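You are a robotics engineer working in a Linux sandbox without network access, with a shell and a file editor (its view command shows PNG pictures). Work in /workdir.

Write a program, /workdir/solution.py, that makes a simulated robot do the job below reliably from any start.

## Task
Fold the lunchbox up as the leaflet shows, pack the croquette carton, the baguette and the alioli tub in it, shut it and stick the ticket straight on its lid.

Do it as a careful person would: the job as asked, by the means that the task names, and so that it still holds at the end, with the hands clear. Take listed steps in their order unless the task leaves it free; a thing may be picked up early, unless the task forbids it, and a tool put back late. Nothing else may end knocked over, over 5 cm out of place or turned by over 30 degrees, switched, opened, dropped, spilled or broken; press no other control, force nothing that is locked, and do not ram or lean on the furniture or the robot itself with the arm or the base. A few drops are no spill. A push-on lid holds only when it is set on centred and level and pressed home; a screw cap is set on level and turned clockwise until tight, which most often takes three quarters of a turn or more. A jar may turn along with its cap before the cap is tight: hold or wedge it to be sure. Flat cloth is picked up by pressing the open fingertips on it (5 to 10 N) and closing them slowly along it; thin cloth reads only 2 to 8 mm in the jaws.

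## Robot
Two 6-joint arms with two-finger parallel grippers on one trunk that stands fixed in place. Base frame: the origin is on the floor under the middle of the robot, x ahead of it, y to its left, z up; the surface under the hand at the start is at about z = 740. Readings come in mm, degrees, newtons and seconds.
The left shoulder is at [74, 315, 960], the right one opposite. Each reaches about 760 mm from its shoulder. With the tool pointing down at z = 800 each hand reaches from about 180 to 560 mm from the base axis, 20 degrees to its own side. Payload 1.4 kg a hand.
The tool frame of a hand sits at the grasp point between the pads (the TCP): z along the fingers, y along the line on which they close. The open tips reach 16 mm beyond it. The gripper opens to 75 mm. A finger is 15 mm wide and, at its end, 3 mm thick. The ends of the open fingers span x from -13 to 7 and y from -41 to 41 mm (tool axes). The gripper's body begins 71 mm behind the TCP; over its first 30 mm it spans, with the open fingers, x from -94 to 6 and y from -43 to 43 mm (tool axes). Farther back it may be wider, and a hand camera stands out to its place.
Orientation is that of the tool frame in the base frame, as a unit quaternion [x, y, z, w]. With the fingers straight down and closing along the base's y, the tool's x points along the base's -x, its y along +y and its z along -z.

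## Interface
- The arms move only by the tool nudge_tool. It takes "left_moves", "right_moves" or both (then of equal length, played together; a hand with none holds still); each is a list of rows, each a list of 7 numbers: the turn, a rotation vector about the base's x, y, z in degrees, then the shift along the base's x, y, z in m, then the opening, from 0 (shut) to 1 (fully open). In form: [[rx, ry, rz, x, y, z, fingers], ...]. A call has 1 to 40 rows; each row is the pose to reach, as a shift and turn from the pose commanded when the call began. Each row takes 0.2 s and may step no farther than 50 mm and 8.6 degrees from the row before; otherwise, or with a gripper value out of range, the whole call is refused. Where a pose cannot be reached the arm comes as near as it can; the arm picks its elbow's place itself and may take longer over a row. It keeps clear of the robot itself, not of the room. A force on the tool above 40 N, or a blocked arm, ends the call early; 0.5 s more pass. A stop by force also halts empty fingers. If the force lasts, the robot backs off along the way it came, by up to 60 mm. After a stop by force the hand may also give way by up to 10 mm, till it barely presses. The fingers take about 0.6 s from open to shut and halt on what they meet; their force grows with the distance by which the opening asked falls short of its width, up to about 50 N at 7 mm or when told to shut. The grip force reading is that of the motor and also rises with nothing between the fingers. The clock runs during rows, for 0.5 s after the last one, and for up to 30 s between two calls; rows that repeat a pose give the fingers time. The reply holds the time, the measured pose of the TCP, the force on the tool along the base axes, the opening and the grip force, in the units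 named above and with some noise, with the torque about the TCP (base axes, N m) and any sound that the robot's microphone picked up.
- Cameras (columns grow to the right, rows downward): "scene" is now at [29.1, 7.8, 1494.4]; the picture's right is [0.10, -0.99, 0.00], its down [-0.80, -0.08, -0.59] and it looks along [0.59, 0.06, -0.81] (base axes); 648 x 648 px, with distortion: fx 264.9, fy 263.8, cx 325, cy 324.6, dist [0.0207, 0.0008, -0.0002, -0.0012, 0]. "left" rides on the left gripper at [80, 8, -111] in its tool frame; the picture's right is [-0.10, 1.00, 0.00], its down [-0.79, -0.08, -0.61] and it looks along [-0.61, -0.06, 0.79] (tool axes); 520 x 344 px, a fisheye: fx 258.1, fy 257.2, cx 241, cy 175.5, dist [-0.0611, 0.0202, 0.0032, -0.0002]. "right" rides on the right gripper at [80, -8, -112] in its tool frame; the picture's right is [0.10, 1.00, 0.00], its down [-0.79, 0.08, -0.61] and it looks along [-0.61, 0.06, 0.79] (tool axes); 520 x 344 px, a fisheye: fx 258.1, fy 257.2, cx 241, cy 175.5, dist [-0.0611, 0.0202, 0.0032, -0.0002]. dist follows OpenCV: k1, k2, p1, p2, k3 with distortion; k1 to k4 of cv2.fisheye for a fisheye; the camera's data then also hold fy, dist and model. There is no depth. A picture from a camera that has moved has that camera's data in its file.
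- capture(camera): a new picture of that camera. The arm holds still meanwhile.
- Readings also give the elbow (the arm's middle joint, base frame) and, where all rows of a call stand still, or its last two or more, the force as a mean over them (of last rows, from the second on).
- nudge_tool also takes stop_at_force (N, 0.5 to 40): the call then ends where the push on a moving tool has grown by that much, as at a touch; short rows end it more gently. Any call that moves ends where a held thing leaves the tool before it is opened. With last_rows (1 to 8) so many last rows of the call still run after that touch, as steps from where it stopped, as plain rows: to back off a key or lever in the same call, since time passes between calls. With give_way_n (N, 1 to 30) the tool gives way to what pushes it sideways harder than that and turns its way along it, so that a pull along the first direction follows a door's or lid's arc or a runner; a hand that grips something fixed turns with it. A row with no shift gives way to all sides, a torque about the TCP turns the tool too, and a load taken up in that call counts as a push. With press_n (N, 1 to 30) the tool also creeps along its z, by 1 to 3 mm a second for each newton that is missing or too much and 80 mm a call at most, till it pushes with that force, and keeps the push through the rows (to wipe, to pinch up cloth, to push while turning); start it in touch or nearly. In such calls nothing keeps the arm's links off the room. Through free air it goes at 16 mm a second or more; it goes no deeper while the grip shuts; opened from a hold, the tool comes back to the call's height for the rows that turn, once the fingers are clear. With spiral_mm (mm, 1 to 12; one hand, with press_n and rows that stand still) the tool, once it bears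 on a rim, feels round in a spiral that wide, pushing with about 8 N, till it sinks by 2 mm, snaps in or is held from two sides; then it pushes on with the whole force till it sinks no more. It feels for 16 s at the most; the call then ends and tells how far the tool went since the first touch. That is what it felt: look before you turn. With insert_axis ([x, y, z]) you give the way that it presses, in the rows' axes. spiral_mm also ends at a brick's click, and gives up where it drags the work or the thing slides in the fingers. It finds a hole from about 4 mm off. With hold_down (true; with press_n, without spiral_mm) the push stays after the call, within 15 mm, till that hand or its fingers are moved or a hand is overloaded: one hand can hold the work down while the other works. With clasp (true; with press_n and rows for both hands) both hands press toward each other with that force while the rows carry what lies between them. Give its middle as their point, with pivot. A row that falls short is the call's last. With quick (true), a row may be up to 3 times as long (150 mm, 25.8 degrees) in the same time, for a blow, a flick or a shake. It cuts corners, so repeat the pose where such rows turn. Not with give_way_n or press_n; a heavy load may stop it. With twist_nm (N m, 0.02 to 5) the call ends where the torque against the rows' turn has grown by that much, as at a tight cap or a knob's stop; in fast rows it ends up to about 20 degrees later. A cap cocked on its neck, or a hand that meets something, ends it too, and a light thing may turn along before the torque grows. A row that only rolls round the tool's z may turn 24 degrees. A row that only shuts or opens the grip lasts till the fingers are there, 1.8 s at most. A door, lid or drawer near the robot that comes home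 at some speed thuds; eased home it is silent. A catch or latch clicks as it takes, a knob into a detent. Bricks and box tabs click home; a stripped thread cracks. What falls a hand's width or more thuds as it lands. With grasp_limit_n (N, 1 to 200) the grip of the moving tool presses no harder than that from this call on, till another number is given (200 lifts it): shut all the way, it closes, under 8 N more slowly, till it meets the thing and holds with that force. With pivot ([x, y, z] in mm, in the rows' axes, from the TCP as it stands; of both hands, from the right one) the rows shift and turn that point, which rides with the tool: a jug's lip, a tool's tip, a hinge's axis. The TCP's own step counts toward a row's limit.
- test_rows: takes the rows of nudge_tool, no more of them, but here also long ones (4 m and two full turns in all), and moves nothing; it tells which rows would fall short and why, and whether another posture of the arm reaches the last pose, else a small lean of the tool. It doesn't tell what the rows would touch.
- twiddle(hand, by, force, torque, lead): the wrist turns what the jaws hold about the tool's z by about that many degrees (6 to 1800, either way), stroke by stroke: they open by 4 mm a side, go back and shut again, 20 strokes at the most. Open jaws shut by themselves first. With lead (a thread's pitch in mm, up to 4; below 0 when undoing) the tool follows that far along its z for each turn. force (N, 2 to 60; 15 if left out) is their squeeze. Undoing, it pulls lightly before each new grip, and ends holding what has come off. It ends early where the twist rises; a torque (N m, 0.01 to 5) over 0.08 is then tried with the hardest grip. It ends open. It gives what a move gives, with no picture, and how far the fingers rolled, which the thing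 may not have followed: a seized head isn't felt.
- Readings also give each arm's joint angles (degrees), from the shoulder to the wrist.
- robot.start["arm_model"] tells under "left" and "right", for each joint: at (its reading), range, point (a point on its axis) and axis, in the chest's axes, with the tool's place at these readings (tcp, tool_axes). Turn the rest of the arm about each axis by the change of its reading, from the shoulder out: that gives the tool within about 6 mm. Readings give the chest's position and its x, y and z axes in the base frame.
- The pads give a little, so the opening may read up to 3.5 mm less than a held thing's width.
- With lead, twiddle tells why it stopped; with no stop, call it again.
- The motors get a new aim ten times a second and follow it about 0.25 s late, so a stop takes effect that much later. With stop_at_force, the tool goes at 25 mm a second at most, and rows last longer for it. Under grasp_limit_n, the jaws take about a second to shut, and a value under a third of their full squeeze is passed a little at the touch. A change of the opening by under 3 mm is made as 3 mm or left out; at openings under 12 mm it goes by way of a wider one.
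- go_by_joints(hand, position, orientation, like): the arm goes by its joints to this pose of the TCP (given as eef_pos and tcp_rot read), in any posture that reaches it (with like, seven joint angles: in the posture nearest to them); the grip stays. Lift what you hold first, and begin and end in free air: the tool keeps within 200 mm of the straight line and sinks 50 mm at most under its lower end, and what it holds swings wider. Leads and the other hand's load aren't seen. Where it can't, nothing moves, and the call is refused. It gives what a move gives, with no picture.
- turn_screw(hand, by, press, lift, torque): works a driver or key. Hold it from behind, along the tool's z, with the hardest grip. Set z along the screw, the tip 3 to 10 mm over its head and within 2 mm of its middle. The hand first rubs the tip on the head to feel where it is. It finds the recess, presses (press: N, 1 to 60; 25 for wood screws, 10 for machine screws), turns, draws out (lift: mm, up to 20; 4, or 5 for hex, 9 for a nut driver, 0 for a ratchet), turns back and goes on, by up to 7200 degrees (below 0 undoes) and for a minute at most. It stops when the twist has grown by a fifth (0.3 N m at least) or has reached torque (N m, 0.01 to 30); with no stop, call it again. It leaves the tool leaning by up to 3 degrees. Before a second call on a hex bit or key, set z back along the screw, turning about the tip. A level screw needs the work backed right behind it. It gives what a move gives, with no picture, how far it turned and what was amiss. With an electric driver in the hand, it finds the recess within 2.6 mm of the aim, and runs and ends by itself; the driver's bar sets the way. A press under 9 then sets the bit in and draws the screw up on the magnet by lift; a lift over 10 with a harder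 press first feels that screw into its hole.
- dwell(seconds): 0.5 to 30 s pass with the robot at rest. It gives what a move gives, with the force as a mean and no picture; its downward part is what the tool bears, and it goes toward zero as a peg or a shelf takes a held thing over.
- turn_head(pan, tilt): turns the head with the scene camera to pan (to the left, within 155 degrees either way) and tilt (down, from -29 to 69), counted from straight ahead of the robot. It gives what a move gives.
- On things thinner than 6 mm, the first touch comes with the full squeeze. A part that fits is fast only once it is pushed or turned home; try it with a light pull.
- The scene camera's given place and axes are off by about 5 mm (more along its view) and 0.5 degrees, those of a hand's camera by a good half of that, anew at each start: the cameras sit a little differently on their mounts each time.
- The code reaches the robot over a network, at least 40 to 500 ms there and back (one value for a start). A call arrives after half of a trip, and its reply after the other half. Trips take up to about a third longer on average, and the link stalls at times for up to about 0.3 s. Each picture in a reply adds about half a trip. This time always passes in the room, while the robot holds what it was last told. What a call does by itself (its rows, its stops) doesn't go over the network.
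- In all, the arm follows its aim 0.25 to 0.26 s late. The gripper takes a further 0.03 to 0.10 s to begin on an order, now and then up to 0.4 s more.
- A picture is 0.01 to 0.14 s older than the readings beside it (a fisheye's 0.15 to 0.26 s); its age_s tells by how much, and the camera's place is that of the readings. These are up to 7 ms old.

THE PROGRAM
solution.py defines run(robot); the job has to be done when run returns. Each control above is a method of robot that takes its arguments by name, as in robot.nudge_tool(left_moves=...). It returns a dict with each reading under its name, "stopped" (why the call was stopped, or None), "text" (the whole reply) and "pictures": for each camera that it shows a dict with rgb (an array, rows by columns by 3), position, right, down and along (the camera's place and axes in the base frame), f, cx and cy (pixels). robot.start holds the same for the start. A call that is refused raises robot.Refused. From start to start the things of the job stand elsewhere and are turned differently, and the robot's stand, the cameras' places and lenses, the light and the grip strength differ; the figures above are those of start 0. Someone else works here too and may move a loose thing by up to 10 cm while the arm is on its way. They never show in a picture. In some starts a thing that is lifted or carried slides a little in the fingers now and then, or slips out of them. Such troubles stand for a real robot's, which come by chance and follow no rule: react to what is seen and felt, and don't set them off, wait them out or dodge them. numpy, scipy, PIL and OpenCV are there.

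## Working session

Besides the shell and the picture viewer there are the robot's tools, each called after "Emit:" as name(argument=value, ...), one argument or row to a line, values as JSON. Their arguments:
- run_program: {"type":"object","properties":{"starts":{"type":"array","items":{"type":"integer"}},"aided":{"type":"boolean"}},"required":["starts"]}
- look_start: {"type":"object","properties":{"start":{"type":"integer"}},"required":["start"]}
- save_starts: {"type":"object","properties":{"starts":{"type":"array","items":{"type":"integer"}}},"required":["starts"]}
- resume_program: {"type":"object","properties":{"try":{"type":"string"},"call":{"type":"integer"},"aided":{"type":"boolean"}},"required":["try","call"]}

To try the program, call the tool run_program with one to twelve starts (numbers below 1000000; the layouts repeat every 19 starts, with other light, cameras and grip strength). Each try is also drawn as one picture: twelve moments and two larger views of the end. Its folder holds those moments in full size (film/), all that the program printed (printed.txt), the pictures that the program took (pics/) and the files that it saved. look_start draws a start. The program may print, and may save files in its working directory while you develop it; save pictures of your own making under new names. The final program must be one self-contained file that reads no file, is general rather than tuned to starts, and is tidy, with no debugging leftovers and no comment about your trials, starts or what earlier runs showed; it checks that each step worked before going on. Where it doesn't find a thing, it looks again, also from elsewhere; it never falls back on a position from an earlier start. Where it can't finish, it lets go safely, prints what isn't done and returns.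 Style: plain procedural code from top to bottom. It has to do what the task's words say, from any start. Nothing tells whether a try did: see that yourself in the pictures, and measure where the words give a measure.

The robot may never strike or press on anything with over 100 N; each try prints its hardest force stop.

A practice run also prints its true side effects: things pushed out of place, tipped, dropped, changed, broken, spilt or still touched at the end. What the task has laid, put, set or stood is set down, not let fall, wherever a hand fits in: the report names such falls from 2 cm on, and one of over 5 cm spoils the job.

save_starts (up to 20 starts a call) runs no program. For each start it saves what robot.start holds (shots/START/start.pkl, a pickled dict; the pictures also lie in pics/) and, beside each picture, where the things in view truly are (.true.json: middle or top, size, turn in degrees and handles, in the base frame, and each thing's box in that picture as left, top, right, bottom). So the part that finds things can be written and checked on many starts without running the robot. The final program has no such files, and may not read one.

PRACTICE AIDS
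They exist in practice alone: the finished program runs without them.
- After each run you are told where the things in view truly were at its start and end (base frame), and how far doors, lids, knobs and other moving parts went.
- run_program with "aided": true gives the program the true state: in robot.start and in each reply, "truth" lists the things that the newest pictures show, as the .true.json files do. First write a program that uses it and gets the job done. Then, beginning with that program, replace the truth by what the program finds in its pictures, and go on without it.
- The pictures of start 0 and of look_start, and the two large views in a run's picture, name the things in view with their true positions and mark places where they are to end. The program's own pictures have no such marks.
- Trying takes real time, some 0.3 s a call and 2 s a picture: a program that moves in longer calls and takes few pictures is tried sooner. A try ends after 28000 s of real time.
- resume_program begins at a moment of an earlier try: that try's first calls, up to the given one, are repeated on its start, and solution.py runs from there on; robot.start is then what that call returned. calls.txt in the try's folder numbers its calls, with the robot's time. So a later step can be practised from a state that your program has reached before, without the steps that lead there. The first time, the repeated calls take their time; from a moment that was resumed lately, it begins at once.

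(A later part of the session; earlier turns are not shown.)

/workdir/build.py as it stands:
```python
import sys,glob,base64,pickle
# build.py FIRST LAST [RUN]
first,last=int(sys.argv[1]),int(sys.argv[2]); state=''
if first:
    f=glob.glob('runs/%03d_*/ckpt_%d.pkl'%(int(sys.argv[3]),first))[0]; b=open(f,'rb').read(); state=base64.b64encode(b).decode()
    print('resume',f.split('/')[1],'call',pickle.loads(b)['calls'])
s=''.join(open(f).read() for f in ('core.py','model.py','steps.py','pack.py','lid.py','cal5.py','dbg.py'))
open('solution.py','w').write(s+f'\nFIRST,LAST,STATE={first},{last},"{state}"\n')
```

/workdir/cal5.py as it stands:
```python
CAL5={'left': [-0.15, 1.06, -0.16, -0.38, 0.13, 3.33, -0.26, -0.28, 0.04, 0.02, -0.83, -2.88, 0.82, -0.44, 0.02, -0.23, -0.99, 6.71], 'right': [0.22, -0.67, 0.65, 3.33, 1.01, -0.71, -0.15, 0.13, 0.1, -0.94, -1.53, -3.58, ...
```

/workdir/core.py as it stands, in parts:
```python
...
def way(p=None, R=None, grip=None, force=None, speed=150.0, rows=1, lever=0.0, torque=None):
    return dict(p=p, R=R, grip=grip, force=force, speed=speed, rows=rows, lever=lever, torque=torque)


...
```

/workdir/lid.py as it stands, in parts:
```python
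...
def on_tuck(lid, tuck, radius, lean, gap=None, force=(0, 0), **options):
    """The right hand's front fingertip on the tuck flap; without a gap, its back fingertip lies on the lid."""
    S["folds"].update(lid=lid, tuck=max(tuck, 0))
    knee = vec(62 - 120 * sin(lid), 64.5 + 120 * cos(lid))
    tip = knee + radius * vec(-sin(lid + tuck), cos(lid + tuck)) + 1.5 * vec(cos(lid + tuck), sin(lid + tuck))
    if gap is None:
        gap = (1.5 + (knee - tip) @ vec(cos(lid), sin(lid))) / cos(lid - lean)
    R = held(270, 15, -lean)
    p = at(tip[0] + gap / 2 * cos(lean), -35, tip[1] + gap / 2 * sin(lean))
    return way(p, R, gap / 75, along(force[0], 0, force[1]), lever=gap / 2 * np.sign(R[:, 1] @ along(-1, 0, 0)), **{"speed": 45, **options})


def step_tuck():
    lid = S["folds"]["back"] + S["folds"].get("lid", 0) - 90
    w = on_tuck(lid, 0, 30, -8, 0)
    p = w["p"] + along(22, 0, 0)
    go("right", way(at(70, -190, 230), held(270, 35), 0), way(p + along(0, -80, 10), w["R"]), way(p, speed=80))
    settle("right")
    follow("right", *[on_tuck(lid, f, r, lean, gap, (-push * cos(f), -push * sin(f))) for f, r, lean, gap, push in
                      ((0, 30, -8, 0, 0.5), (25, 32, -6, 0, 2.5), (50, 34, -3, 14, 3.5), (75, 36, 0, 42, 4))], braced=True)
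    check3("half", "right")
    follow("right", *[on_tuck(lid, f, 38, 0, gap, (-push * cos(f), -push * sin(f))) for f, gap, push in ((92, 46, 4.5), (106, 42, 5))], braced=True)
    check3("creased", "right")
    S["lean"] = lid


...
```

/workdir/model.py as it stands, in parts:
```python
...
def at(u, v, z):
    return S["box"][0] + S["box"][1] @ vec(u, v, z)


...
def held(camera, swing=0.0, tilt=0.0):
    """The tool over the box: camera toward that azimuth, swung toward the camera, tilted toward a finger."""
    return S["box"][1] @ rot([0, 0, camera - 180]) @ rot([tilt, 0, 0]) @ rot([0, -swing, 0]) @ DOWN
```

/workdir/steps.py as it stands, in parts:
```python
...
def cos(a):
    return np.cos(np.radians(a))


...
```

```bash
cd /workdir && cat dry.py tmp/d2.py tmp/sheet.py lib0.py && cat tmp/fit0.py && ls tmp runs | head -150
```

```text
# offline check of reach and clearances: exec after core.py+model.py+steps
import pickle,types
A=np.array; np.set_printoptions(precision=1,suppress=True,linewidth=200)
def hand_points(gap,hand):
    P=[];L=[]
    for sg in (1,-1):
        for k in np.linspace(0,1,16):
            z=16-74*k; x0=-3-77*k; th=3+21*k
            for x in np.linspace(x0,6,2+int(8*k)):
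                for y in (0,th): P.append((x,sg*(gap/2+y),z)); L.append('tip' if k<0.15 else 'finger')
    w=max(45,gap/2+25)
    for z in (-58,-85):
        for x in np.linspace(-94,6,11):
            for y in np.linspace(-w,w,11):
                if z==-58 and abs(y)<gap/2: P.append((x,y,-70))
                else: P.append((x,y,z))
                L.append('rail')
    for z in np.arange(-85,-230,-15):
        for a in np.radians(np.arange(0,360,30)): P.append((-44+32*np.cos(a),32*np.sin(a),z)); L.append('wrist')
    cy=8 if hand=='left' else -8
    for x in np.arange(-10,75,8): P.append((x,cy,-120)); L.append('stalk')
    for d in np.r_[np.eye(3),-np.eye(3),A([[a,b,c] for a in(1,-1) for b in(1,-1) for c in (1,-1)])/1.73]: P.append(A([88,cy,-118])+17*d); L.append('cam')
    return A(P)-TIP,A(L)
def slab_dist(P,poly):
    a=poly[:,:2]; b=np.roll(a,-1,0); X=P[:,None,:2]-a; E=b-a
    t=np.clip((X*E).sum(2)/(E*E).sum(1),0,1); d=np.linalg.norm(X-t[...,None]*E,axis=2).min(1)
    c=((a[:,1]>P[:,None,1])!=(b[:,1]>P[:,None,1]))&(X[...,0]<E[:,0]*X[...,1]/np.where(E[:,1]==0,1e-9,E[:,1]))
    d=np.where(c.sum(1)%2==1,0,d)
    return np.hypot(d,np.maximum(abs(P[:,2]-1.5)-1.5,0))
AL,AX=pickle.load(open('tmp/armfit.pkl','rb'))
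def spheres(h,q):
    p,R,pts,ax=chain(h,q)
    f=unit(pts[3]-pts[2]); F=[(pts[3],np.c_[f,ax[3],np.cross(f,ax[3])]),(pts[3],np.c_[ax[4],ax[3],np.cross(ax[4],ax[3])]),(pts[5],np.c_[ax[4],np.cross(ax[5],ax[4]),ax[5]]),(p,R)]
    return A([F[l][0]+F[l][1]@x[:3] for l,x in zip(AL,AX)])
def arm_gap(ql,qr):
    return (np.linalg.norm(spheres('left',ql)[:,None]-spheres('right',qr),axis=2)-AX[:,3,None]-AX[:,3]).min()
REPORT={}; QR={}
def note(key,d,info):
    if d<REPORT.get(key,(1e9,))[0]: REPORT[key]=(d,info)
def world_points(h,q,grip):
    p,R,pts,_=true_chain(h,q); P,L=hand_points(grip*75,h); W=P@R.T+p
    return W,L,pts
def check_row(state,folds,moving,forces={}):
    C={h:world_points(h,*state[h]) for h in HANDS}; F=panel_frames(folds)
    for h in moving:
        W,L,pts=C[h]; Bx=(W-S['box'][0])@S['box'][1]; tip=(true_chain(h,state[h][0])[0]-S['box'][0])@S['box'][1]
        q=state[h][0]; lo,hi=QR.get(h,(q,q)); QR[h]=(np.minimum(lo,q),np.maximum(hi,q))
        pc,Rc,_,_=chain(h,q+push_offset(h,q,forces.get(h,np.zeros(6)))); Wc=(hand_points(state[h][1]*75,h)[0]+TIP)@Rc.T+pc
        d=np.hypot(np.maximum(Wc[:,0]-160,0),np.maximum(np.maximum(780-Wc[:,2],Wc[:,2]-865),0)); i=d.argmin(); note((h,'PLATE'),d[i]-20,(L[i],tip.round()))
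        m=L!='tip'; i=np.where(m)[0][W[m,2].argmin()]; note((h,'table'),W[i,2]-740+5,(L[i],tip.round()))
    for h in HANDS:
        W,L,pts=C[h]; Bx=(W-S['box'][0])@S['box'][1]; tip=(true_chain(h,state[h][0])[0]-S['box'][0])@S['box'][1]; m=L!='tip'
        for n,P in PANELS.items():
            R,t=F[n]; d=slab_dist((Bx[m]-t)@R,P['outline']); i=d.argmin(); note((h,n),d[i],(L[m][i],tip.round()))
    from scipy.spatial import cKDTree
    tips=np.concatenate([((true_chain(h,state[h][0])[0]-S['box'][0])@S['box'][1]).round() for h in HANDS])
    def more(h):
        W,L,pts=C[h]; return W
    d,i=cKDTree(C['left'][0]).query(C['right'][0]); j=d.argmin(); note(('both','HANDS'),d[j],(C['right'][1][j],C['left'][1][i[j]],tips))
    note(('both','LIMIT'),arm_gap(*[state[h][0]+push_offset(h,state[h][0],forces.get(h,S[h]['force'])) for h in HANDS])-17,(tips,))
_way=way
def way(*a,**k):
    w=_way(*a,**k); w['folds']=dict(S['folds']); return w
def move(left=None,right=None,**opt):
    rows={}
    for h,ws in zip(HANDS,(left,right)):
        if not ws: continue
        rows[h]=[]; prev=dict(S['shown'])
        for w in ws:
            st=trace(h,[w])
            for k,s in enumerate(st):
                f={n:prev.get(n,0)+(w['folds'].get(n,0)-prev.get(n,0))*(k+1)/len(st) for n in w['folds']}
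                rows[h].append((s[0],s[1],f,s[2]))
            S[h].update(goal=st[-1][0],q=st[-1][0],grip=st[-1][1],force=st[-1][2]); prev=w['folds']
    n=max(len(r) for r in rows.values()); S['t']+=0.2*n+0.9
    for i in range(n):
        st={h:(rows[h][min(i,len(rows[h])-1)][:2] if h in rows else (S[h]['q'],S[h]['grip'])) for h in HANDS}
        f=max(rows.values(),key=len)[i][2]
        check_row(st,f,rows,{h:r[min(i,len(r)-1)][3] for h,r in rows.items()})
    S['shown']=f
    for h in HANDS: S['last'][h+'_finger_gap']=max(S[h]['grip']*75,S.get('drygap',0))
    return True
def settle(*a,**k): S['t']+=1.5
def report(tag,lim=8):
    print('==',tag,'t=%.0f'%S['t'],' '.join(f"{h[0]}:{QR[h][0].round().astype(int)}..{QR[h][1].round().astype(int)}" for h in QR))
    for k,(d,i) in REPORT.items():
        if d<lim: print('    ',k[0],k[1],'%.0f'%d,*i)
    REPORT.clear(); QR.clear(); S['misses']=0
def angles(*a,**k): return {}
def show(*a,**k): pass
def relocate(*a,**k): pass
def dry_setup(x,y,yaw,start=5):
    setup(types.SimpleNamespace(start=pickle.load(open(f'shots/{start}/start.pkl','rb'))))
    S.update(box=(vec(x,y,740),rot([0,0,yaw])),folds={},shown={},t=0,dry=True)
    S['robot']=types.SimpleNamespace(dwell=lambda **k:None)
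def relax(h): S[h]['force']=np.zeros(6)
def tb(p): return p
print=(lambda P:lambda *a,**k:None if str(a[0]).startswith('      f') else P(*a,**k))(print)
DRYFOOD={'croquette carton':[649,225,-86],'baguette':[661,354,151],'alioli tub':[465,390,42]}; SEEN={}
def spot(name):
    SEEN[name]=SEEN.get(name,0)+1
    return DRYFOOD[name] if SEEN[name]==1 else (540,240,-86)
def foods(): pass
import sys
for f in ('core.py','model.py','steps.py','pack.py','lid.py','dry.py'): exec(open(f).read())
dry_setup(float(sys.argv[1]),0,0)
S['folds'].update(front=89,back=89,lid=-1.5,**{h+' '+n:90 for h in HANDS for n in('front ear','back ear','outer','top','inner')}); S['shown']=dict(S['folds'])
_c=check_row; check_row=lambda *a:None
park('right'); go('left',*travel('left',at(-20,200,150),held(90,12)))
for f in STEPS[12:int(sys.argv[2])]: f()
check_row=_c
for f in STEPS[int(sys.argv[2]):]: f(); report(f.__name__)
import sys,glob,cv2,numpy as np,os
# usage: sheet.py run [cams] [first] [last] [cols]
run=sorted(glob.glob('runs/%03d_*'%int(sys.argv[1])))[0]
cams=sys.argv[2] if len(sys.argv)>2 else 'srl'
fs=[f for f in sorted(glob.glob(run+'/pics/*.png'),key=lambda f:int(os.path.basename(f).split('_')[0])) if os.path.basename(f).split('_')[1][0] in cams and not os.path.basename(f).startswith('000')]
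a=int(sys.argv[3]) if len(sys.argv)>3 else 0; b=int(sys.argv[4]) if len(sys.argv)>4 else 999
cols=int(sys.argv[5]) if len(sys.argv)>5 else 4
print(len(fs),'pics'); fs=fs[a:b]
import json
ims=[]
for f in fs:
    im=cv2.imread(f)
    if 'scene' in f:
        c=json.load(open(f[:-3]+'json')); X=(np.array([380,0,780])-c['position'])@np.c_[c['right'],c['down'],c['along']]
        x,y=int(c['cx']+c['f']*X[0]/X[2]),int(c['cy']+c['f']*X[1]/X[2])
        im=im[y-80:y+70,x-100:x+100]; im=cv2.resize(im,(400,300),interpolation=cv2.INTER_CUBIC)
    else: im=cv2.resize(im[::-1,::-1][:,30:490],(400,300),interpolation=cv2.INTER_AREA)
    cv2.putText(im,os.path.basename(f)[:-4],(4,16),0,0.55,(0,0,255),2); ims.append(im)
while len(ims)%cols: ims.append(ims[0]*0)
cv2.imwrite('tmp/a.png',np.vstack([np.hstack(ims[i:i+cols]) for i in range(0,len(ims),cols)]))
import numpy as np, cv2
from scipy.spatial.transform import Rotation as Rot
from scipy.optimize import least_squares
np.set_printoptions(precision=1, suppress=True, linewidth=200)
A=np.array
def rv(v): return Rot.from_rotvec(np.radians(v)).as_matrix()
def tov(R): return np.degrees(Rot.from_matrix(R).as_rotvec())
DOWN=np.diag([-1.,1,-1])
def unit(v):
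    v=A(v,float); return v/np.linalg.norm(v)
def frame(z,x):
    z=unit(z); x=A(x,float); x=unit(x-z*(x@z)); return np.c_[x,np.cross(z,x),z]
J=[0,1,3,4,5,6]
class Kin:
    def __init__(s,start,hand):
        m=start['arm_model'][hand]
        s.at=A(m['at'])[J]; s.rng=A(m['range'])[J]; s.pt=A(m['point'])[J]+[0,0,960]; s.ax=A(m['axis'])[J]
        s.ax/=np.linalg.norm(s.ax,axis=1)[:,None]
        s.tcp=A(m['tcp'])+[0,0,960]; s.R0=Rot.from_matrix(A(m['tool_axes']).T).as_matrix()
    def fk(s,q,full=False):
        R=np.eye(3); t=np.zeros(3); P=[];X=[]
        for i in range(6):
            P.append(R@s.pt[i]+t); X.append(R@s.ax[i])
            Ri=cv2.Rodrigues(s.ax[i]*np.radians(q[i]-s.at[i]))[0]
            t=t+R@(s.pt[i]-Ri@s.pt[i]); R=R@Ri
        if full: return R@s.tcp+t,R@s.R0,A(P),A(X)
        return R@s.tcp+t,R@s.R0
    def ik(s,p,R,q0=None,it=60):
        q=A(s.at if q0 is None else q0,float).copy()
        for _ in range(it):
            pp,RR,P,X=s.fk(q,True)
            e=np.r_[p-pp,200*cv2.Rodrigues(R@RR.T)[0].ravel()]
            if np.linalg.norm(e)<0.05: break
            Jm=np.r_[np.cross(X,pp-P).T,200*X.T]
            dq=np.degrees(np.linalg.solve(Jm.T@Jm+100*np.eye(6),Jm.T@e))
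            dq*=min(1,20/np.abs(dq).max())
            q=np.clip(q+dq,s.rng[:,0],s.rng[:,1])
        return q,np.linalg.norm(e)
class Bot:
    def __init__(s,robot):
        s.r=robot; s.last=robot.start
        s.cmd={h:s.pose(h) for h in ('left','right')}
        s.grip={h:min(1,s.last[h+'_finger_gap']/75) for h in ('left','right')}
    def pose(s,h):
        return A(s.last[h+'_eef_pos'],float),Rot.from_quat(s.last[h+'_tcp_rot']).as_matrix()
    def rows(s,h,wps,step=40,turn=7):
        p,R=s.cmd[h]; g=s.grip[h]; out=[]
        for (p1,R1,g1) in wps:
            p1=p if p1 is None else A(p1,float); R1=R if R1 is None else R1; g1=g if g1 is None else g1
            v=tov(R1@R.T); n=int(max(1,np.ceil(np.linalg.norm(p1-p)/step),np.ceil(np.linalg.norm(v)/turn)))
            for i in range(1,n+1): out.append((p+(p1-p)*i/n,rv(v*i/n)@R,g1))
            p,R,g=p1,R1,g1
        return out
    def move(s,left=None,right=None,step=40,turn=7,**kw):
        T={h:s.rows(h,w,step,turn) for h,w in (('left',left),('right',right)) if w}
        n=max(len(t) for t in T.values())
        for t in T.values(): t+= [t[-1]]*(n-len(t))
        for i in range(0,n,40):
            a={}
            for h,t in T.items():
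                p0,R0=s.cmd[h]
                a[h+'_moves']=[[*map(float,tov(R@R0.T)),*map(float,(p-p0)/1000),float(g)] for p,R,g in t[i:i+40]]
            s.last=s.r.nudge_tool(**a,**kw)
            for h,t in T.items():
                p,R,g=t[i:i+40][-1]; s.cmd[h]=(p,R); s.grip[h]=g
            if s.last['stopped']:
                print('STOPPED',s.last['stopped'])
                for h in T: s.cmd[h]=s.pose(h)
                break
        return s.last
    def show(s,tag=''):
        for h in ('left','right'):
            p,R=s.pose(h); print(tag,h,p,'err',p-s.cmd[h][0],tov(R@s.cmd[h][1].T),'F',s.last[h+'_contact_force'],'gap',s.last[h+'_finger_gap'],'q',s.last[h+'_joint angles'])
CAM_AL=A([-0.61,-0.06,0.79])
def cam_R(c):
    return Rot.from_matrix(np.c_[c['right'],c['down'],c['along']]).as_matrix()
def proj_c(c,X):
    X=np.atleast_2d(X); k=c['dist']
    if c['model']=='fisheye':
        r=np.hypot(X[:,0],X[:,1])+1e-9; t=np.arctan2(r,X[:,2]); t2=t*t
        s=t*(1+t2*(k[0]+t2*(k[1]+t2*(k[2]+t2*k[3]))))/r
        x,y=X[:,0]*s,X[:,1]*s
    else:
        a,b=X[:,0]/X[:,2],X[:,1]/X[:,2]; r2=a*a+b*b; s=1+r2*(k[0]+r2*(k[1]+r2*k[4]))
        x=a*s+2*k[2]*a*b+k[3]*(r2+2*a*a); y=b*s+k[2]*(r2+2*b*b)+2*k[3]*a*b
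    return np.c_[c['f']*x+c['cx'],c['fy']*y+c['cy']]
def proj(c,P): return proj_c(c,(np.atleast_2d(P)-A(c['position']))@cam_R(c))
def rays_c(c,uv):
    uv=np.atleast_2d(A(uv,float)); k=A(c['dist'],float)
    x=(uv[:,0]-c['cx'])/c['f']; y=(uv[:,1]-c['cy'])/c['fy']
    if c['model']=='fisheye':
        td=np.hypot(x,y)+1e-9; t=td.copy()
        for _ in range(12):
            t2=t*t; t=td/(1+t2*(k[0]+t2*(k[1]+t2*(k[2]+t2*k[3]))))
        return np.c_[x/td*np.sin(t),y/td*np.sin(t),np.cos(t)]
    n=cv2.undistortPoints(np.c_[x,y][:,None],np.eye(3),k)[:,0]
    d=np.c_[n,np.ones(len(n))]; return d/np.linalg.norm(d,axis=1)[:,None]
def back(c,uv,z):
    d=rays_c(c,uv)@cam_R(c).T; o=A(c['position'])
    return o+d*((z-o[2])/d[:,2])[:,None]
exec(open('lib0.py').read()); exec(open('boxm.py').read())
import pickle
from scipy.ndimage import map_coordinates
def flat_outline(step=6):
    sc=4; m=np.zeros((520*sc,520*sc),np.uint8)
    for P in PANELS.values(): cv2.fillPoly(m,[((P['poly'][:,:2]+[180,260])*sc*16).astype(np.int32)],1,8,4)
    m=cv2.morphologyEx(m,cv2.MORPH_CLOSE,np.ones((21,21)))
    pts=[];nrm=[]
    for P in PANELS.values():
        for a,b in zip(P['poly'],np.roll(P['poly'],-1,0)):
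            L=np.linalg.norm(b-a)
            if L<8: continue
            t=(b-a)/L; n=A([t[1],-t[0],0])
            k=max(1,int(L/step))
            for s in (np.arange(k)+.5)/k:
                p=a+(b-a)*s
                ins=lambda d:m[int((p[1]+d*n[1]+260)*sc),int((p[0]+d*n[0]+180)*sc)]
                if ins(2) and not ins(-2) and not ins(-6): pts.append(p);nrm.append(-n)
                elif ins(-2) and not ins(2) and not ins(6): pts.append(p);nrm.append(n)
    return A(pts),A(nrm)
OP,ON=flat_outline()
def feats(c):
    im=cv2.GaussianBlur(c['rgb'].astype(np.float32),(0,0),0.7)+3
    ch=np.log(im[...,1]/im[...,2])
    dark=im.max(2)<85
    dark=cv2.dilate(dark.astype(np.uint8),np.ones((5,5)))
    return ch,dark
def match(c,F,Rc,pc,P,N,rng):
    ch,dark=F
    uv=proj_c(c,(P-pc)@Rc); T=np.cross(N,[0,0,1]); t=proj_c(c,(P+T-pc)@Rc)-uv; t/=np.linalg.norm(t,axis=1)[:,None]
    n=np.c_[t[:,1],-t[:,0]]; n*=np.sign(((proj_c(c,(P+N-pc)@Rc)-uv)*n).sum(1))[:,None]
    s=np.arange(-rng-3,rng+3.1,0.5); X=uv[:,None]+s[None,:,None]*n[:,None]
    v=map_coordinates(ch,[X[...,1],X[...,0]],order=1,cval=0); d=map_coordinates(dark,[X[...,1],X[...,0]],order=0,cval=1)
    g=(v[:,:-4]-v[:,4:])*(1-np.maximum(d[:,:-4],d[:,4:]))*(v[:,:-4]<0.55); sm=s[2:-2]
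    k=np.argmax(g*np.exp(-0.5*(sm/(rng*1.2))**2),1); i=np.arange(len(k)); k=np.clip(k,2,len(sm)-3)
    w=np.clip(A([g[i,k+j] for j in range(-2,3)])-0.6*g[i,k],0,9)+1e-9
    off=sm[k]+0.5*(w*np.arange(-2,3)[:,None]).sum(0)/w.sum(0)
    ok=(g[i,k]>0.07)&(d[:,len(s)//2]==0)
    return ok,uv+n*off[:,None],n
def fit_cam(c,P,N,R0,p0,ranges=(35,25,15,8,4,3,3)):
    F=feats(c); x=np.zeros(6)
    for rng in ranges:
        ok,U,n=match(c,F,rv(x[:3])@R0,p0+x[3:],P,N,rng)
        f=lambda x:np.r_[((proj_c(c,(P[ok]-p0-x[3:])@(rv(x[:3])@R0))-U[ok])*n[ok]).sum(1),x[:3]/10,x[3:]/(30 if rng<10 else 2)]
        r=least_squares(f,x,loss='cauchy',f_scale=max(0.5,rng/6)); x=r.x
    return x,ok,r.fun[:-6]
if __name__=='__main__':
    log,pics,start=pickle.load(open('runs/005_start5/cal.pkl','rb'))
    # box pose from all truth points
    T={t['name']:t for t in start['truth']}
    c=A([352,15,743.]); Rb=rv([0,0,-3.7])
    P=OP@Rb.T+c; N=ON@Rb.T; out=[]; res=[[] for _ in OP]
    for h,p,l in pics:
        R0=cam_R(p); p0=A(p['position'])
        x,ok,r=fit_cam(p,P,N,R0,p0)
        Rc=rv(x[:3])@R0; pc=p0+x[3:]
        print(h,'rot',x[:3],'in cam',x[:3]@R0,'pos',x[3:],ok.sum(),'med %.2f'%np.median(abs(r)))
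        out.append((h,p,l,Rc,pc))
    pickle.dump((out,start),open('tmp/calfit.pkl','wb'))
    # mean rectified picture
    sc=3
    U,V=np.meshgrid(np.arange(315,-140,-1/sc),np.arange(250,-10,-1/sc),indexing='ij')
    S=0;W=0
    for h,p,l,Rc,pc in out[1:]:
      for sg in (1,-1):
        X=np.c_[U.ravel(),sg*V.ravel(),0*U.ravel()]@Rb.T+c
        uv=proj_c(p,(X-pc)@Rc).astype(np.float32); mx,my=uv[:,0].reshape(U.shape),uv[:,1].reshape(U.shape)
        im=cv2.remap(p['rgb'],mx,my,cv2.INTER_CUBIC).astype(float); ok=cv2.remap(cv2.erode(1-feats(p)[1],np.ones((9,9))),mx,my,cv2.INTER_NEAREST)
        d=np.linalg.norm(X-pc,axis=1).reshape(U.shape); w=ok*((pc[2]-743)/d)**2*(200/d)**5
        S=S+im*w[...,None]; W=W+w
    m=(S/(W[...,None]+1e-9)); m=np.clip((m-90)*1.9,0,255).astype(np.uint8)[...,::-1].copy()
    for P in PANELS.values():
        for q in P['poly']: cv2.circle(m,(int(round((250-q[1])*sc)),int(round((315-q[0])*sc))),2,(255,0,0),-1)
    for u in range(-130,311,10):
        cv2.line(m,(0,(315-u)*sc),(8,(315-u)*sc),(0,0,255)); 
        if u%20==0: cv2.putText(m,str(u),(10,(315-u)*sc+4),0,0.4,(0,0,255))
    for v in range(0,251,10):
        cv2.line(m,((250-v)*sc,0),((250-v)*sc,8),(0,0,255)); 
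        if v%20==0: cv2.putText(m,str(v),((250-v)*sc-10,20),0,0.4,(0,0,255))
    cv2.imwrite('tmp/a.png',m)
runs:
002_start4
003_start4
004_start16
005_start5
006_start5
007_start5
008_start5
009_start5
010_start5
011_start5
012_start5
013_start5
014_start5
015_start5
016_start5
017_start5
018_start5
019_start5
020_start5
021_start5
022_start5
023_start5
024_start5
025_start5
026_start5
027_start5
028_start5
029_start5
030_start5
031_start5
032_start5
033_start5
034_start5
035_start5
036_start5
037_start5
038_start5
039_start5
040_start5
041_start5
042_start5
043_start5
043_start6
043_start7
043_start8
044_start5
045_start5
046_start5
047_start5
048_start5
049_start5
050_start5
051_start5
052_start5
053_start5
054_start5
055_start5
056_start5

tmp:
a.png
all0.png
all1.png
armfit.pkl
armfit.py
b.png
calfit.pkl
d.py
d2.py
fit0.py
k.py
lay.py
m.py
r.py
r1.py
reach.py
sheet.py
steps_main.py
steps_old1.py
steps_old2.py
steps_old3.py
t.py
tour.py
tourfit.py
```

View /workdir/start0/pics/000_scene.png

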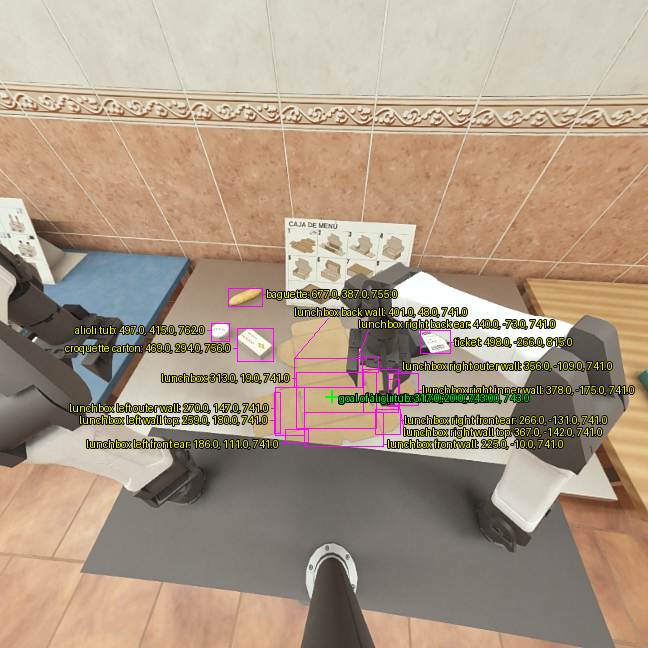

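```bash
cd /workdir && python3 - <<'E'
s=open('lid.py').read()
s=s.replace("""    R = held(270, 15, -lean)
    p = at(tip[0] + gap / 2 * cos(lean), -35,""","""    R = held(270, np.interp(lid, (5, 60), (42, 15)), -lean)
    p = at(tip[0] + gap / 2 * cos(lean), -35,""")
s=s.replace("w = on_tuck(lid, 0, 30, -8, 0)","w = on_tuck(lid, 0, 30, 0, 0)").replace("((0, 30, -8, 0, 0.5), (25, 32, -6, 0, 2.5), (50, 34, -3, 14, 3.5)","((0, 30, 0, 0, 0.5), (25, 32, 0, 0, 2.5), (50, 34, 0, 14, 3.5)")
s=s.replace("way(at(70, -190, 230), held(270, 35), 0)","way(at(70, -190, 210), held(270, 45), 0)")
open('lid.py','w').write(s)
E
python3 tmp/d2.py 394 12
```

```text
== step_wings t=81 l:[  -5   17   82   -1   16 -109]..[ 16  49 113  66  73 -54] r:[ -7  -5  74  28  34 -90]..[ 16  38 110  69  88 -12]
     left lid 0 finger [ 64.  68. 110.]
     left left wing 0 finger [ 64.  68. 110.]
     right lid 0 finger [ 57. -62. 132.]
     right tuck 0 finger [ 57. -63. 132.]
     right right wing 0 finger [  77. -122.  132.]
== step_tuck t=102 r:[  0  28  59  47  38 -89]..[ 25  39  88  73  53 -58]
     left lid 0 finger [ 60.  58. 110.]
     left tuck 4 finger [ 60.  58. 110.]
     left left wing 1 finger [ 60.  58. 110.]
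     right lid 1 finger [ 51. -35. 177.]
     right tuck 0 finger [ 87. -35. 214.]
== step_shut t=142 l:[  -6    5   90   -1   16 -109]..[ 11  45 115  63  52 -54] r:[ 24   8  86   5  54 -58]..[ 52  28 125  50 102 -43]
     left lid 5 finger [ 52.  62. 110.]
     left tuck 5 finger [ 58.  59. 110.]
     left left wing 5 finger [ 52.  62. 110.]
     right lid 0 finger [ 18. -35. 161.]
     right tuck 1 finger [ 18. -35. 161.]
```

```bash
cd /workdir && python3 build.py 11 14 55
```

```text
resume 055_start5 call 380
```

Emit:
resume_program(
  try="055_start5",
  call=380,
  aided=true,
)

```text
start 5: the program crashed; ended at 707 s after 239 calls; force stops 0; side effects: menu box lid is still touched; menu box right dust is still touched; menu box left dust is still touched; picture: runs/057_start5/film.png
truly, at the start (base frame, mm): lunchbox middle [352.0, 15.0, 741.0], turned -94.0 degrees; croquette carton middle [649.0, 225.0, 756.0], turned -86.0 degrees; lunchbox inside top [356.0, 14.0, 743.0], turned -94.0 degrees; baguette middle [661.0, 354.0, 755.0], turned 151.0 degrees; alioli tub middle [465.0, 390.0, 762.0], turned 42.0 degrees; ticket middle [598.0, -298.0, 815.0], turned -98.0 degrees; lunchbox left inner wall middle [365.0, 218.0, 741.0], turned to 0.0 degrees (shut 90.0, open 0.0); lunchbox right front ear middle [252.0, -107.0, 741.0], turned to -0.0 degrees (shut 90.0, open 0.0); lunchbox left wall top middle [363.0, 184.0, 741.0], turned to 0.0 degrees (shut 90.0, open 0.0); lunchbox left outer wall middle [361.0, 149.0, 741.0], turned to 0.0 degrees (shut 90.0, open 0.0); lunchbox front wall middle [260.0, 21.0, 741.0], turned to 0.0 degrees (shut 90.0, open 0.0); lunchbox right outer wall middle [343.0, -120.0, 741.0],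 turned to 0.0 degrees (shut 90.0, open 0.0); lunchbox right wall top middle [341.0, -155.0, 741.0], turned to 0.0 degrees (shut 90.0, open 0.0); lunchbox left back ear middle [452.0, 136.0, 741.0], turned to 0.0 degrees (shut 90.0, open 0.0); lunchbox left front ear middle [269.0, 148.0, 741.0], turned to -0.0 degrees (shut 90.0, open 0.0); lunchbox right inner wall middle [339.0, -189.0, 741.0], turned to 0.0 degrees (shut 90.0, open 0.0)
truly, at the end (base frame, mm): lunchbox middle [412.0, -54.0, 749.0], turned -83.0 degrees; croquette carton middle [389.0, -81.0, 764.0], turned -85.0 degrees; lunchbox inside top [415.0, -53.0, 751.0], turned -83.0 degrees; baguette middle [441.0, -66.0, 770.0], turned 96.0 degrees; alioli tub middle [385.0, 6.0, 770.0], turned -56.0 degrees; lunchbox right lid wing middle [451.0, -134.0, 880.0], turned to 106.3 degrees (shut 90.0, open 0.0); lunchbox left lid wing middle [453.0, 21.0, 879.0], turned to 172.0 degrees (shut 90.0, open 0.0); lunchbox left wall top middle [393.0, 46.0, 811.0], turned to 86.9 degrees (shut 90.0, open 0.0); lunchbox lid middle [464.0, -47.0, 879.0], turned to -4.6 degrees (shut 90.0, open 0.0); lunchbox right wall top middle [416.0, -154.0, 813.0], turned to 89.9 degrees (shut 90.0, open 0.0); lunchbox left inner wall middle [397.0, 42.0, 781.0], turned to 92.4 degrees (shut 90.0, open 0.0); lunchbox left outer wall middle [396.0, 49.0, 780.0], turned to 89.6 degrees (shut 90.0, open 0.0); lunchbox right inner wall middle [419.0, -150.0, 782.0], turned to 89.4 degrees (shut 90.0, open 0.0); lunchbox right outer wall middle [420.0, -157.0, 782.0], turned to 89.6 degrees (shut 90.0, open 0.0); lunchbox tuck flap middle [461.0, -46.0, 967.0], turned to -0.2 degrees (shut 90.0, open 0.0); lunchbox back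 wall middle [469.0, -47.0, 788.0], turned to 89.6 degrees (shut 90.0, open 0.0)
truly, parts that move: lunchbox left inner wall turns from 90 (shut) to 0 (open) degrees: 0 at the start, 0 to 92.4 on the way, 92.4 at the end; lunchbox right front ear turns from 90 (shut) to 0 (open) degrees: -0 at the start, -0 to 89.5 on the way, 89.5 at the end; lunchbox left wall top turns from 90 (shut) to 0 (open) degrees: 0 at the start, 0 to 87 on the way, 86.9 at the end; lunchbox left outer wall turns from 90 (shut) to 0 (open) degrees: 0 at the start, 0 to 89.6 on the way, 89.6 at the end; lunchbox front wall turns from 90 (shut) to 0 (open) degrees: 0 at the start, 0 to 89.4 on the way, 89.4 at the end; lunchbox right outer wall turns from 90 (shut) to 0 (open) degrees: 0 at the start, 0 to 89.6 on the way, 89.6 at the end; lunchbox right wall top turns from 90 (shut) to 0 (open) degrees: 0 at the start, 0 to 90 on the way, 89.9 at the end; lunchbox left back ear turns from 90 (shut) to 0 (open) degrees: 0 at the start, 0 to 0 on the way, 0 at the end
back=89 front=89 LI=92 LO=90 LT=87 lid=-1 RT=90
  ## at #544 [395.   -0.8   1.2]  back=89 front=89 LI=92 LO=90 LT=87 lid=-1 RT=90
   foods | bagu [ 30.6 -14.9  18. ] yaw 1 tilt 0 | croq [-20.6 -24.8  19. ] yaw -0 tilt 0 | alio [-14.7  62.1  25. ] yaw 30 tilt 0
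===== 12 step_wings call 544
  ## at #545 [395.   -0.8   1.2]  back=89 front=89 LI=92 LO=90 LT=87 lid=-1 RT=90
clamped t=646 l tip [ 64.8  67.8 110.3] err [ 1.2 -0.2  0.3] rot 0.4 F [-1.  1.  1.] M [  1.  -7. -13.] gap 2.4
  ## clamped #557 [396.3  -8.5   0.7]  back=90 front=89 LI=92 LO=90 LT=87 RT=90
half t=666 r tip [ 40.7 -92.  136.2] err [-14.3  10.2   4.2] rot 4.0 F [-2. -2. -2.] M [-5. -3.  6.] gap 44.4
  ## half #574 [395.6  -9.3   0.2]  back=90 LI=92 LO=90 LT=87 LW=3 RI=89 RO=90 RT=90 RW=103
swept t=672 r tip [ 60.5 -63.5 134.9] err [ 4.4 -0.2  2.9] rot 2.3 F [-1. -2. -1.] M [0. 1. 5.] gap 27.9
  ## swept #582 [397.2 -10.1   1.1]  back=90 LI=92 LO=90 LT=87 LW=1 RI=89 RT=90 RW=157
clamped t=674 r tip [ 61.1 -60.5 133.9] err [ 0.7 -2.5  1.9] rot 0.4 F [-6. -4.  1.] M [12.  2. 34.] gap 7.2
  ## clamped #585 [399.2  -7.3   0.7]  back=90 LI=92 LO=90 LT=87 LW=2 RI=89 RT=90 RW=172
half t=693 l tip [ 58.1 101.5 113.7] err [ 3.9 -0.7  3.7] rot 1.8 F [ 0.  3. -2.] M [ -6.   1. -13.] gap 43.8
  ## half #604 [399.7  -4.3   0.2]  LI=92 LO=90 LT=87 LW=70 RI=89 RO=90 RT=90 RW=172
swept t=699 l tip [ 58.1  65.3 110.1] err [2.8 1.9 0.1] rot 1.1 F [1. 3. 0.] M [-1.  3. -9.] gap 27.9
  ## swept #612 [401.2  -3.5  -0.6]  back=90 LI=92 LO=90 LT=87 LW=135 RI=89 RT=90 RW=172
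clamped t=701 l tip [ 64.2  64.  109.4] err [ 4.6  6.  -0.6] rot 1.7 F [-5.  7.  4.] M [ 58. -16. -76.] gap 5.1
  ## clamped #615 [399.7  -6.7   0.9]  back=90 LI=92 LO=90 LT=87 LW=172 lid=1 RI=89 RT=90 RW=172
  ## at #619 [412.  -53.7   6.7] tilt 7 LI=92 LO=90 LT=87 LW=172 lid=-5 RI=89 RO=90 RT=90 RW=106
Traceback (most recent call last):
  File "solution.py", line 1093, in run
    STEPS[i]()
    ~~~~~~~~^^
  File "solution.py", line 986, in step_wings
    relocate(("right",))
    ~~~~~~~~^^^^^^^^^^^^
  File "solution.py", line 1074, in relocate
    if x is not None and S['T']['lunchbox']['tilt']>6: raise RuntimeError('tipped')
                                                       ^^^^^^^^^^^^^^^^^^^^^^^^^^^^
RuntimeError: tipped
```

```bash
cd /workdir && grep -v "^  ## \(above\|gripped\|lifted\)" runs/057_start5/printed.txt | head -70 | cut -c1-200; python3 tmp/sheet.py 57 srl -14 999 5; tail -8 runs/057_start5/calls.txt | cut -c1-300
```

```text
===== 11 step_pack call 380
  ## at #381 [394.   -1.    1.1]  LI=92 LO=90 LT=87 lid=-2 RI=89 RO=90 RT=90
  ## spot #384 [394.3  -1.    0.9]  back=89 front=89 lid=-2 RI=89 RO=90 RT=90
gripped 5.4 t=457 l tip [281.8 347.3  16.5] err [3.5 0.2 5.1] rot 0.6 F [-4. -1. -0.] M [ 2. -6. -4.] gap 36.9
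lifted t=460 l tip [260.  360.7 119.6] err [ 2.   1.7 -0.4] rot 0.4 F [-1.  0. -2.] M [ 4. -4.  5.] gap 36.9
above t=466 l tip [-10.8 220.   79.8] err [-0.7  0.3  0.4] rot 0.2 F [-1. -0. -2.] M [-4.  3. -5.] gap 36.9
down t=472 l tip [ -5.2 219.5  15.1] err [ 4.9 -0.2  2.7] rot 0.9 F [-0.  1.  2.] M [-2.  0. -2.] gap 36.9
  ## down #416 [394.2  -1.    1.1]  back=89 front=89 LI=92 LO=90 LT=87 lid=-2 RT=90
left t=476 l tip [ -0.3 263.4 131.5] err [ 9.8 -0.4  1.5] rot 2.3 F [ 0. -0. -1.] M [5. 1. 4.] gap 42.9
  ## left #419 [394.2  -1.    1.1]  back=89 front=89 LI=92 LO=90 LT=87 lid=-2 RT=90
  ## spot #421 [394.3  -1.    0.9]  back=89 front=89 lid=-2 RI=89 RO=90 RT=90
gripped 2.3 t=501 l tip [ -9.1 229.4   9.5] err [-1.6  0.  -0.3] rot 0.5 F [-0.  1.  0.] M [-1.  5. -2.] gap 38.4
lifted t=504 l tip [ -2.2 236.6 120.2] err [ 5.7 -1.   0.2] rot 1.0 F [-1. -1. -2.] M [ 4. -2.  1.] gap 38.4
above t=511 l tip [ 27.1 -14.1  78.2] err [-4.9  3.1 -2.7] rot 0.7 F [-3.  3. -0.] M [ 6.  1. -4.] gap 38.4
down t=517 l tip [ 32.1 -16.3  13.8] err [0.1 0.8 0. ] rot 0.3 F [-0. -1. -1.] M [6. 2. 3.] gap 38.4
  ## down #452 [394.2  -1.    1.1]  back=89 front=89 LI=92 LO=90 LT=87 lid=-2 RI=89 RO=90 RT=90
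left t=521 l tip [ 20.7  -7.2 136.8] err [ 7.7 -5.6  6.8] rot 2.5 F [-1. -1. -0.] M [-6.  1.  3.] gap 44.4
  ## left #455 [394.3  -1.    1. ]  back=89 front=89 LI=92 LT=87 lid=-2 RI=89 RT=90
  ## at #457 [394.2  -1.    1.1]  back=89 front=89 LI=92 LO=90 LT=87 lid=-2 RT=90
   foods | bagu [ 30.5 -15.5  18. ] yaw -0 tilt 0 | croq [259.  221.1  16. ] yaw 3 tilt 0 | alio [ 78.2 389.6  22. ] yaw -49 tilt 0
  ## spot #459 [394.3  -1.    0.9]  back=89 front=89 lid=-2 RFE=90 RI=89 RO=90 RT=90
on top t=537 l tip [255.6 221.1  36.4] err [-3.4  0.   1.4] rot 0.7 F [-6.  1.  7.] M [10. -2.  6.] gap 48.3
  ## on top #466 [394.2  -1.1   1.1]  back=89 LI=92 LO=90 LT=87 lid=-2 RT=90
dragged t=540 l tip [152.5 236.1  38.5] err [ 2.3 -1.   3.5] rot 0.4 F [ 4. -0.  3.] M [11.  4. -7.] gap 48.3
  ## dragged #468 [394.2  -1.    1.1]  back=89 front=89 LI=92 LO=90 LT=87 lid=-2 RT=90
  ## spot #471 [394.3  -1.    0.9]  back=89 front=89 lid=-2 RI=89 RO=90 RT=90
gripped 6.9 t=566 l tip [164.  239.9  20.6] err [-0.  -0.3 -1.2] rot 0.1 F [ 2. -1.  0.] M [-1. -1. -2.] gap 51.3
lifted t=569 l tip [162.3 247.8 118.9] err [ 0.9 -0.2 -1.1] rot 0.3 F [-1. -1. -3.] M [ 4. -6.  1.] gap 51.3
above t=578 l tip [-18.4 -29.5  92.9] err [-1.4  0.3  0.1] rot 0.3 F [ 3. -3. -1.] M [6. 2. 1.] gap 51.3
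down t=583 l tip [-17.3 -28.7  26.4] err [-0.3  1.1  0.5] rot 0.4 F [-0. -1. -1.] M [3. 2. 1.] gap 51.3
  ## down #504 [394.6  -0.6   1.3]  back=89 front=89 LI=92 LO=90 LT=87 lid=-4 RFE=90 RI=89 RO=90 RT=90
left t=587 l tip [ -8.1 -17.7 131. ] err [ 5.1 -3.5  1. ] rot 1.4 F [ 0.  0. -1.] M [-1. -4. -1.] gap 57.3
  ## left #507 [394.7  -0.7   1.3]  back=89 front=89 LT=87 lid=-1 RFE=90 RI=89 RO=90 RT=90
  ## at #509 [394.6  -0.8   1.4]  back=89 front=89 LI=92 LO=90 LT=87 lid=-1 RT=90
   foods | bagu [ 31. -15.  18.] yaw 1 tilt 0 | croq [-20.2 -25.7  19. ] yaw -0 tilt 0 | alio [ 79.7 389.   22. ] yaw -49 tilt 0
  ## spot #511 [394.7  -0.7   1.3]  back=89 front=89 lid=-1 RI=89 RO=90 RT=90
gripped 8.6 t=610 l tip [ 82.7 389.8  30.6] err [ 1.2  0.4 -0.2] rot 0.1 F [1. 0. 1.] M [-1.  2. -2.] gap 53.4
lifted t=612 l tip [ 77.5 388.4 120.8] err [4.2 0.7 0.8] rot 0.7 F [ 0. -1. -1.] M [-1. -4.  5.] gap 53.4
above t=622 l tip [-13.4  55.9 101.3] err [-1.4  0.7 -0.5] rot 0.3 F [ 0. -0.  1.] M [-1.  0. -6.] gap 53.4
down t=628 l tip [-13.4  57.3  34.5] err [-1.4  2.2 -0.3] rot 0.5 F [-0.  1. -1.] M [0. 1. 3.] gap 53.4
  ## down #539 [395.   -0.8   1.2]  back=89 front=89 LI=92 LO=90 LT=87 lid=-4 RFE=90 RI=89 RT=90
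left t=632 l tip [ -6.7  66.8 132.5] err [ 5.4 -3.9  2.5] rot 1.6 F [-1. -0. -1.] M [-2. -3.  5.] gap 59.4
  ## left #542 [395.   -0.8   1.2]  back=89 front=89 LI=92 LO=90 LT=87 lid=-1 RT=90
  ## at #544 [395.   -0.8   1.2]  back=89 front=89 LI=92 LO=90 LT=87 lid=-1 RT=90
   foods | bagu [ 30.6 -14.9  18. ] yaw 1 tilt 0 | croq [-20.6 -24.8  19. ] yaw -0 tilt 0 | alio [-14.7  62.1  25. ] yaw 30 tilt 0
===== 12 step_wings call 544
  ## at #545 [395.   -0.8   1.2]  back=89 front=89 LI=92 LO=90 LT=87 lid=-1 RT=90
clamped t=646 l tip [ 64.8  67.8 110.3] err [ 1.2 -0.2  0.3] rot 0.4 F [-1.  1.  1.] M [  1.  -7. -13.] gap 2.4
  ## clamped #557 [396.3  -8.5   0.7]  back=90 front=89 LI=92 LO=90 LT=87 RT=90
half t=666 r tip [ 40.7 -92.  136.2] err [-14.3  10.2   4.2] rot 4.0 F [-2. -2. -2.] M [-5. -3.  6.] gap 44.4
  ## half #574 [395.6  -9.3   0.2]  back=90 LI=92 LO=90 LT=87 LW=3 RI=89 RO=90 RT=90 RW=103
swept t=672 r tip [ 60.5 -63.5 134.9] err [ 4.4 -0.2  2.9] rot 2.3 F [-1. -2. -1.] M [0. 1. 5.] gap 27.9
  ## swept #582 [397.2 -10.1   1.1]  back=90 LI=92 LO=90 LT=87 LW=1 RI=89 RT=90 RW=157
clamped t=674 r tip [ 61.1 -60.5 133.9] err [ 0.7 -2.5  1.9] rot 0.4 F [-6. -4.  1.] M [12.  2. 34.] gap 7.2
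  ## clamped #585 [399.2  -7.3   0.7]  back=90 LI=92 LO=90 LT=87 LW=2 RI=89 RT=90 RW=172
half t=693 l tip [ 58.1 101.5 113.7] err [ 3.9 -0.7  3.7] rot 1.8 F [ 0.  3. -2.] M [ -6.   1. -13.] gap 43.8
  ## half #604 [399.7  -4.3   0.2]  LI=92 LO=90 LT=87 LW=70 RI=89 RO=90 RT=90 RW=172
swept t=699 l tip [ 58.1  65.3 110.1] err [2.8 1.9 0.1] rot 1.1 F [1. 3. 0.] M [-1.  3. -9.] gap 27.9
  ## swept #612 [401.2  -3.5  -0.6]  back=90 LI=92 LO=90 LT=87 LW=135 RI=89 RT=90 RW=172
clamped t=701 l tip [ 64.2  64.  109.4] err [ 4.6  6.  -0.6] rot 1.7 F [-5.  7.  4.] M [ 58. -16. -76.] gap 5.1
  ## clamped #615 [399.7  -6.7   0.9]  back=90 LI=92 LO=90 LT=87 LW=172 lid=1 RI=89 RT=90 RW=172
  ## at #619 [412.  -53.7   6.7] tilt 7 LI=92 LO=90 LT=87 LW=172 lid=-5 RI=89 RO=90 RT=90 RW=106
Traceback (most recent call last):
  File "solution.py", line 1093, in run
    STEPS[i]()
    ~~~~~~~~^^
47 pics
612 699.4 s capture
613 701.2 s nudge_tool
614 701.3 s capture
615 701.5 s capture
616 702.5 s nudge_tool
617 703.8 s nudge_tool
618 706.5 s nudge_tool
619 706.6 s capture
```

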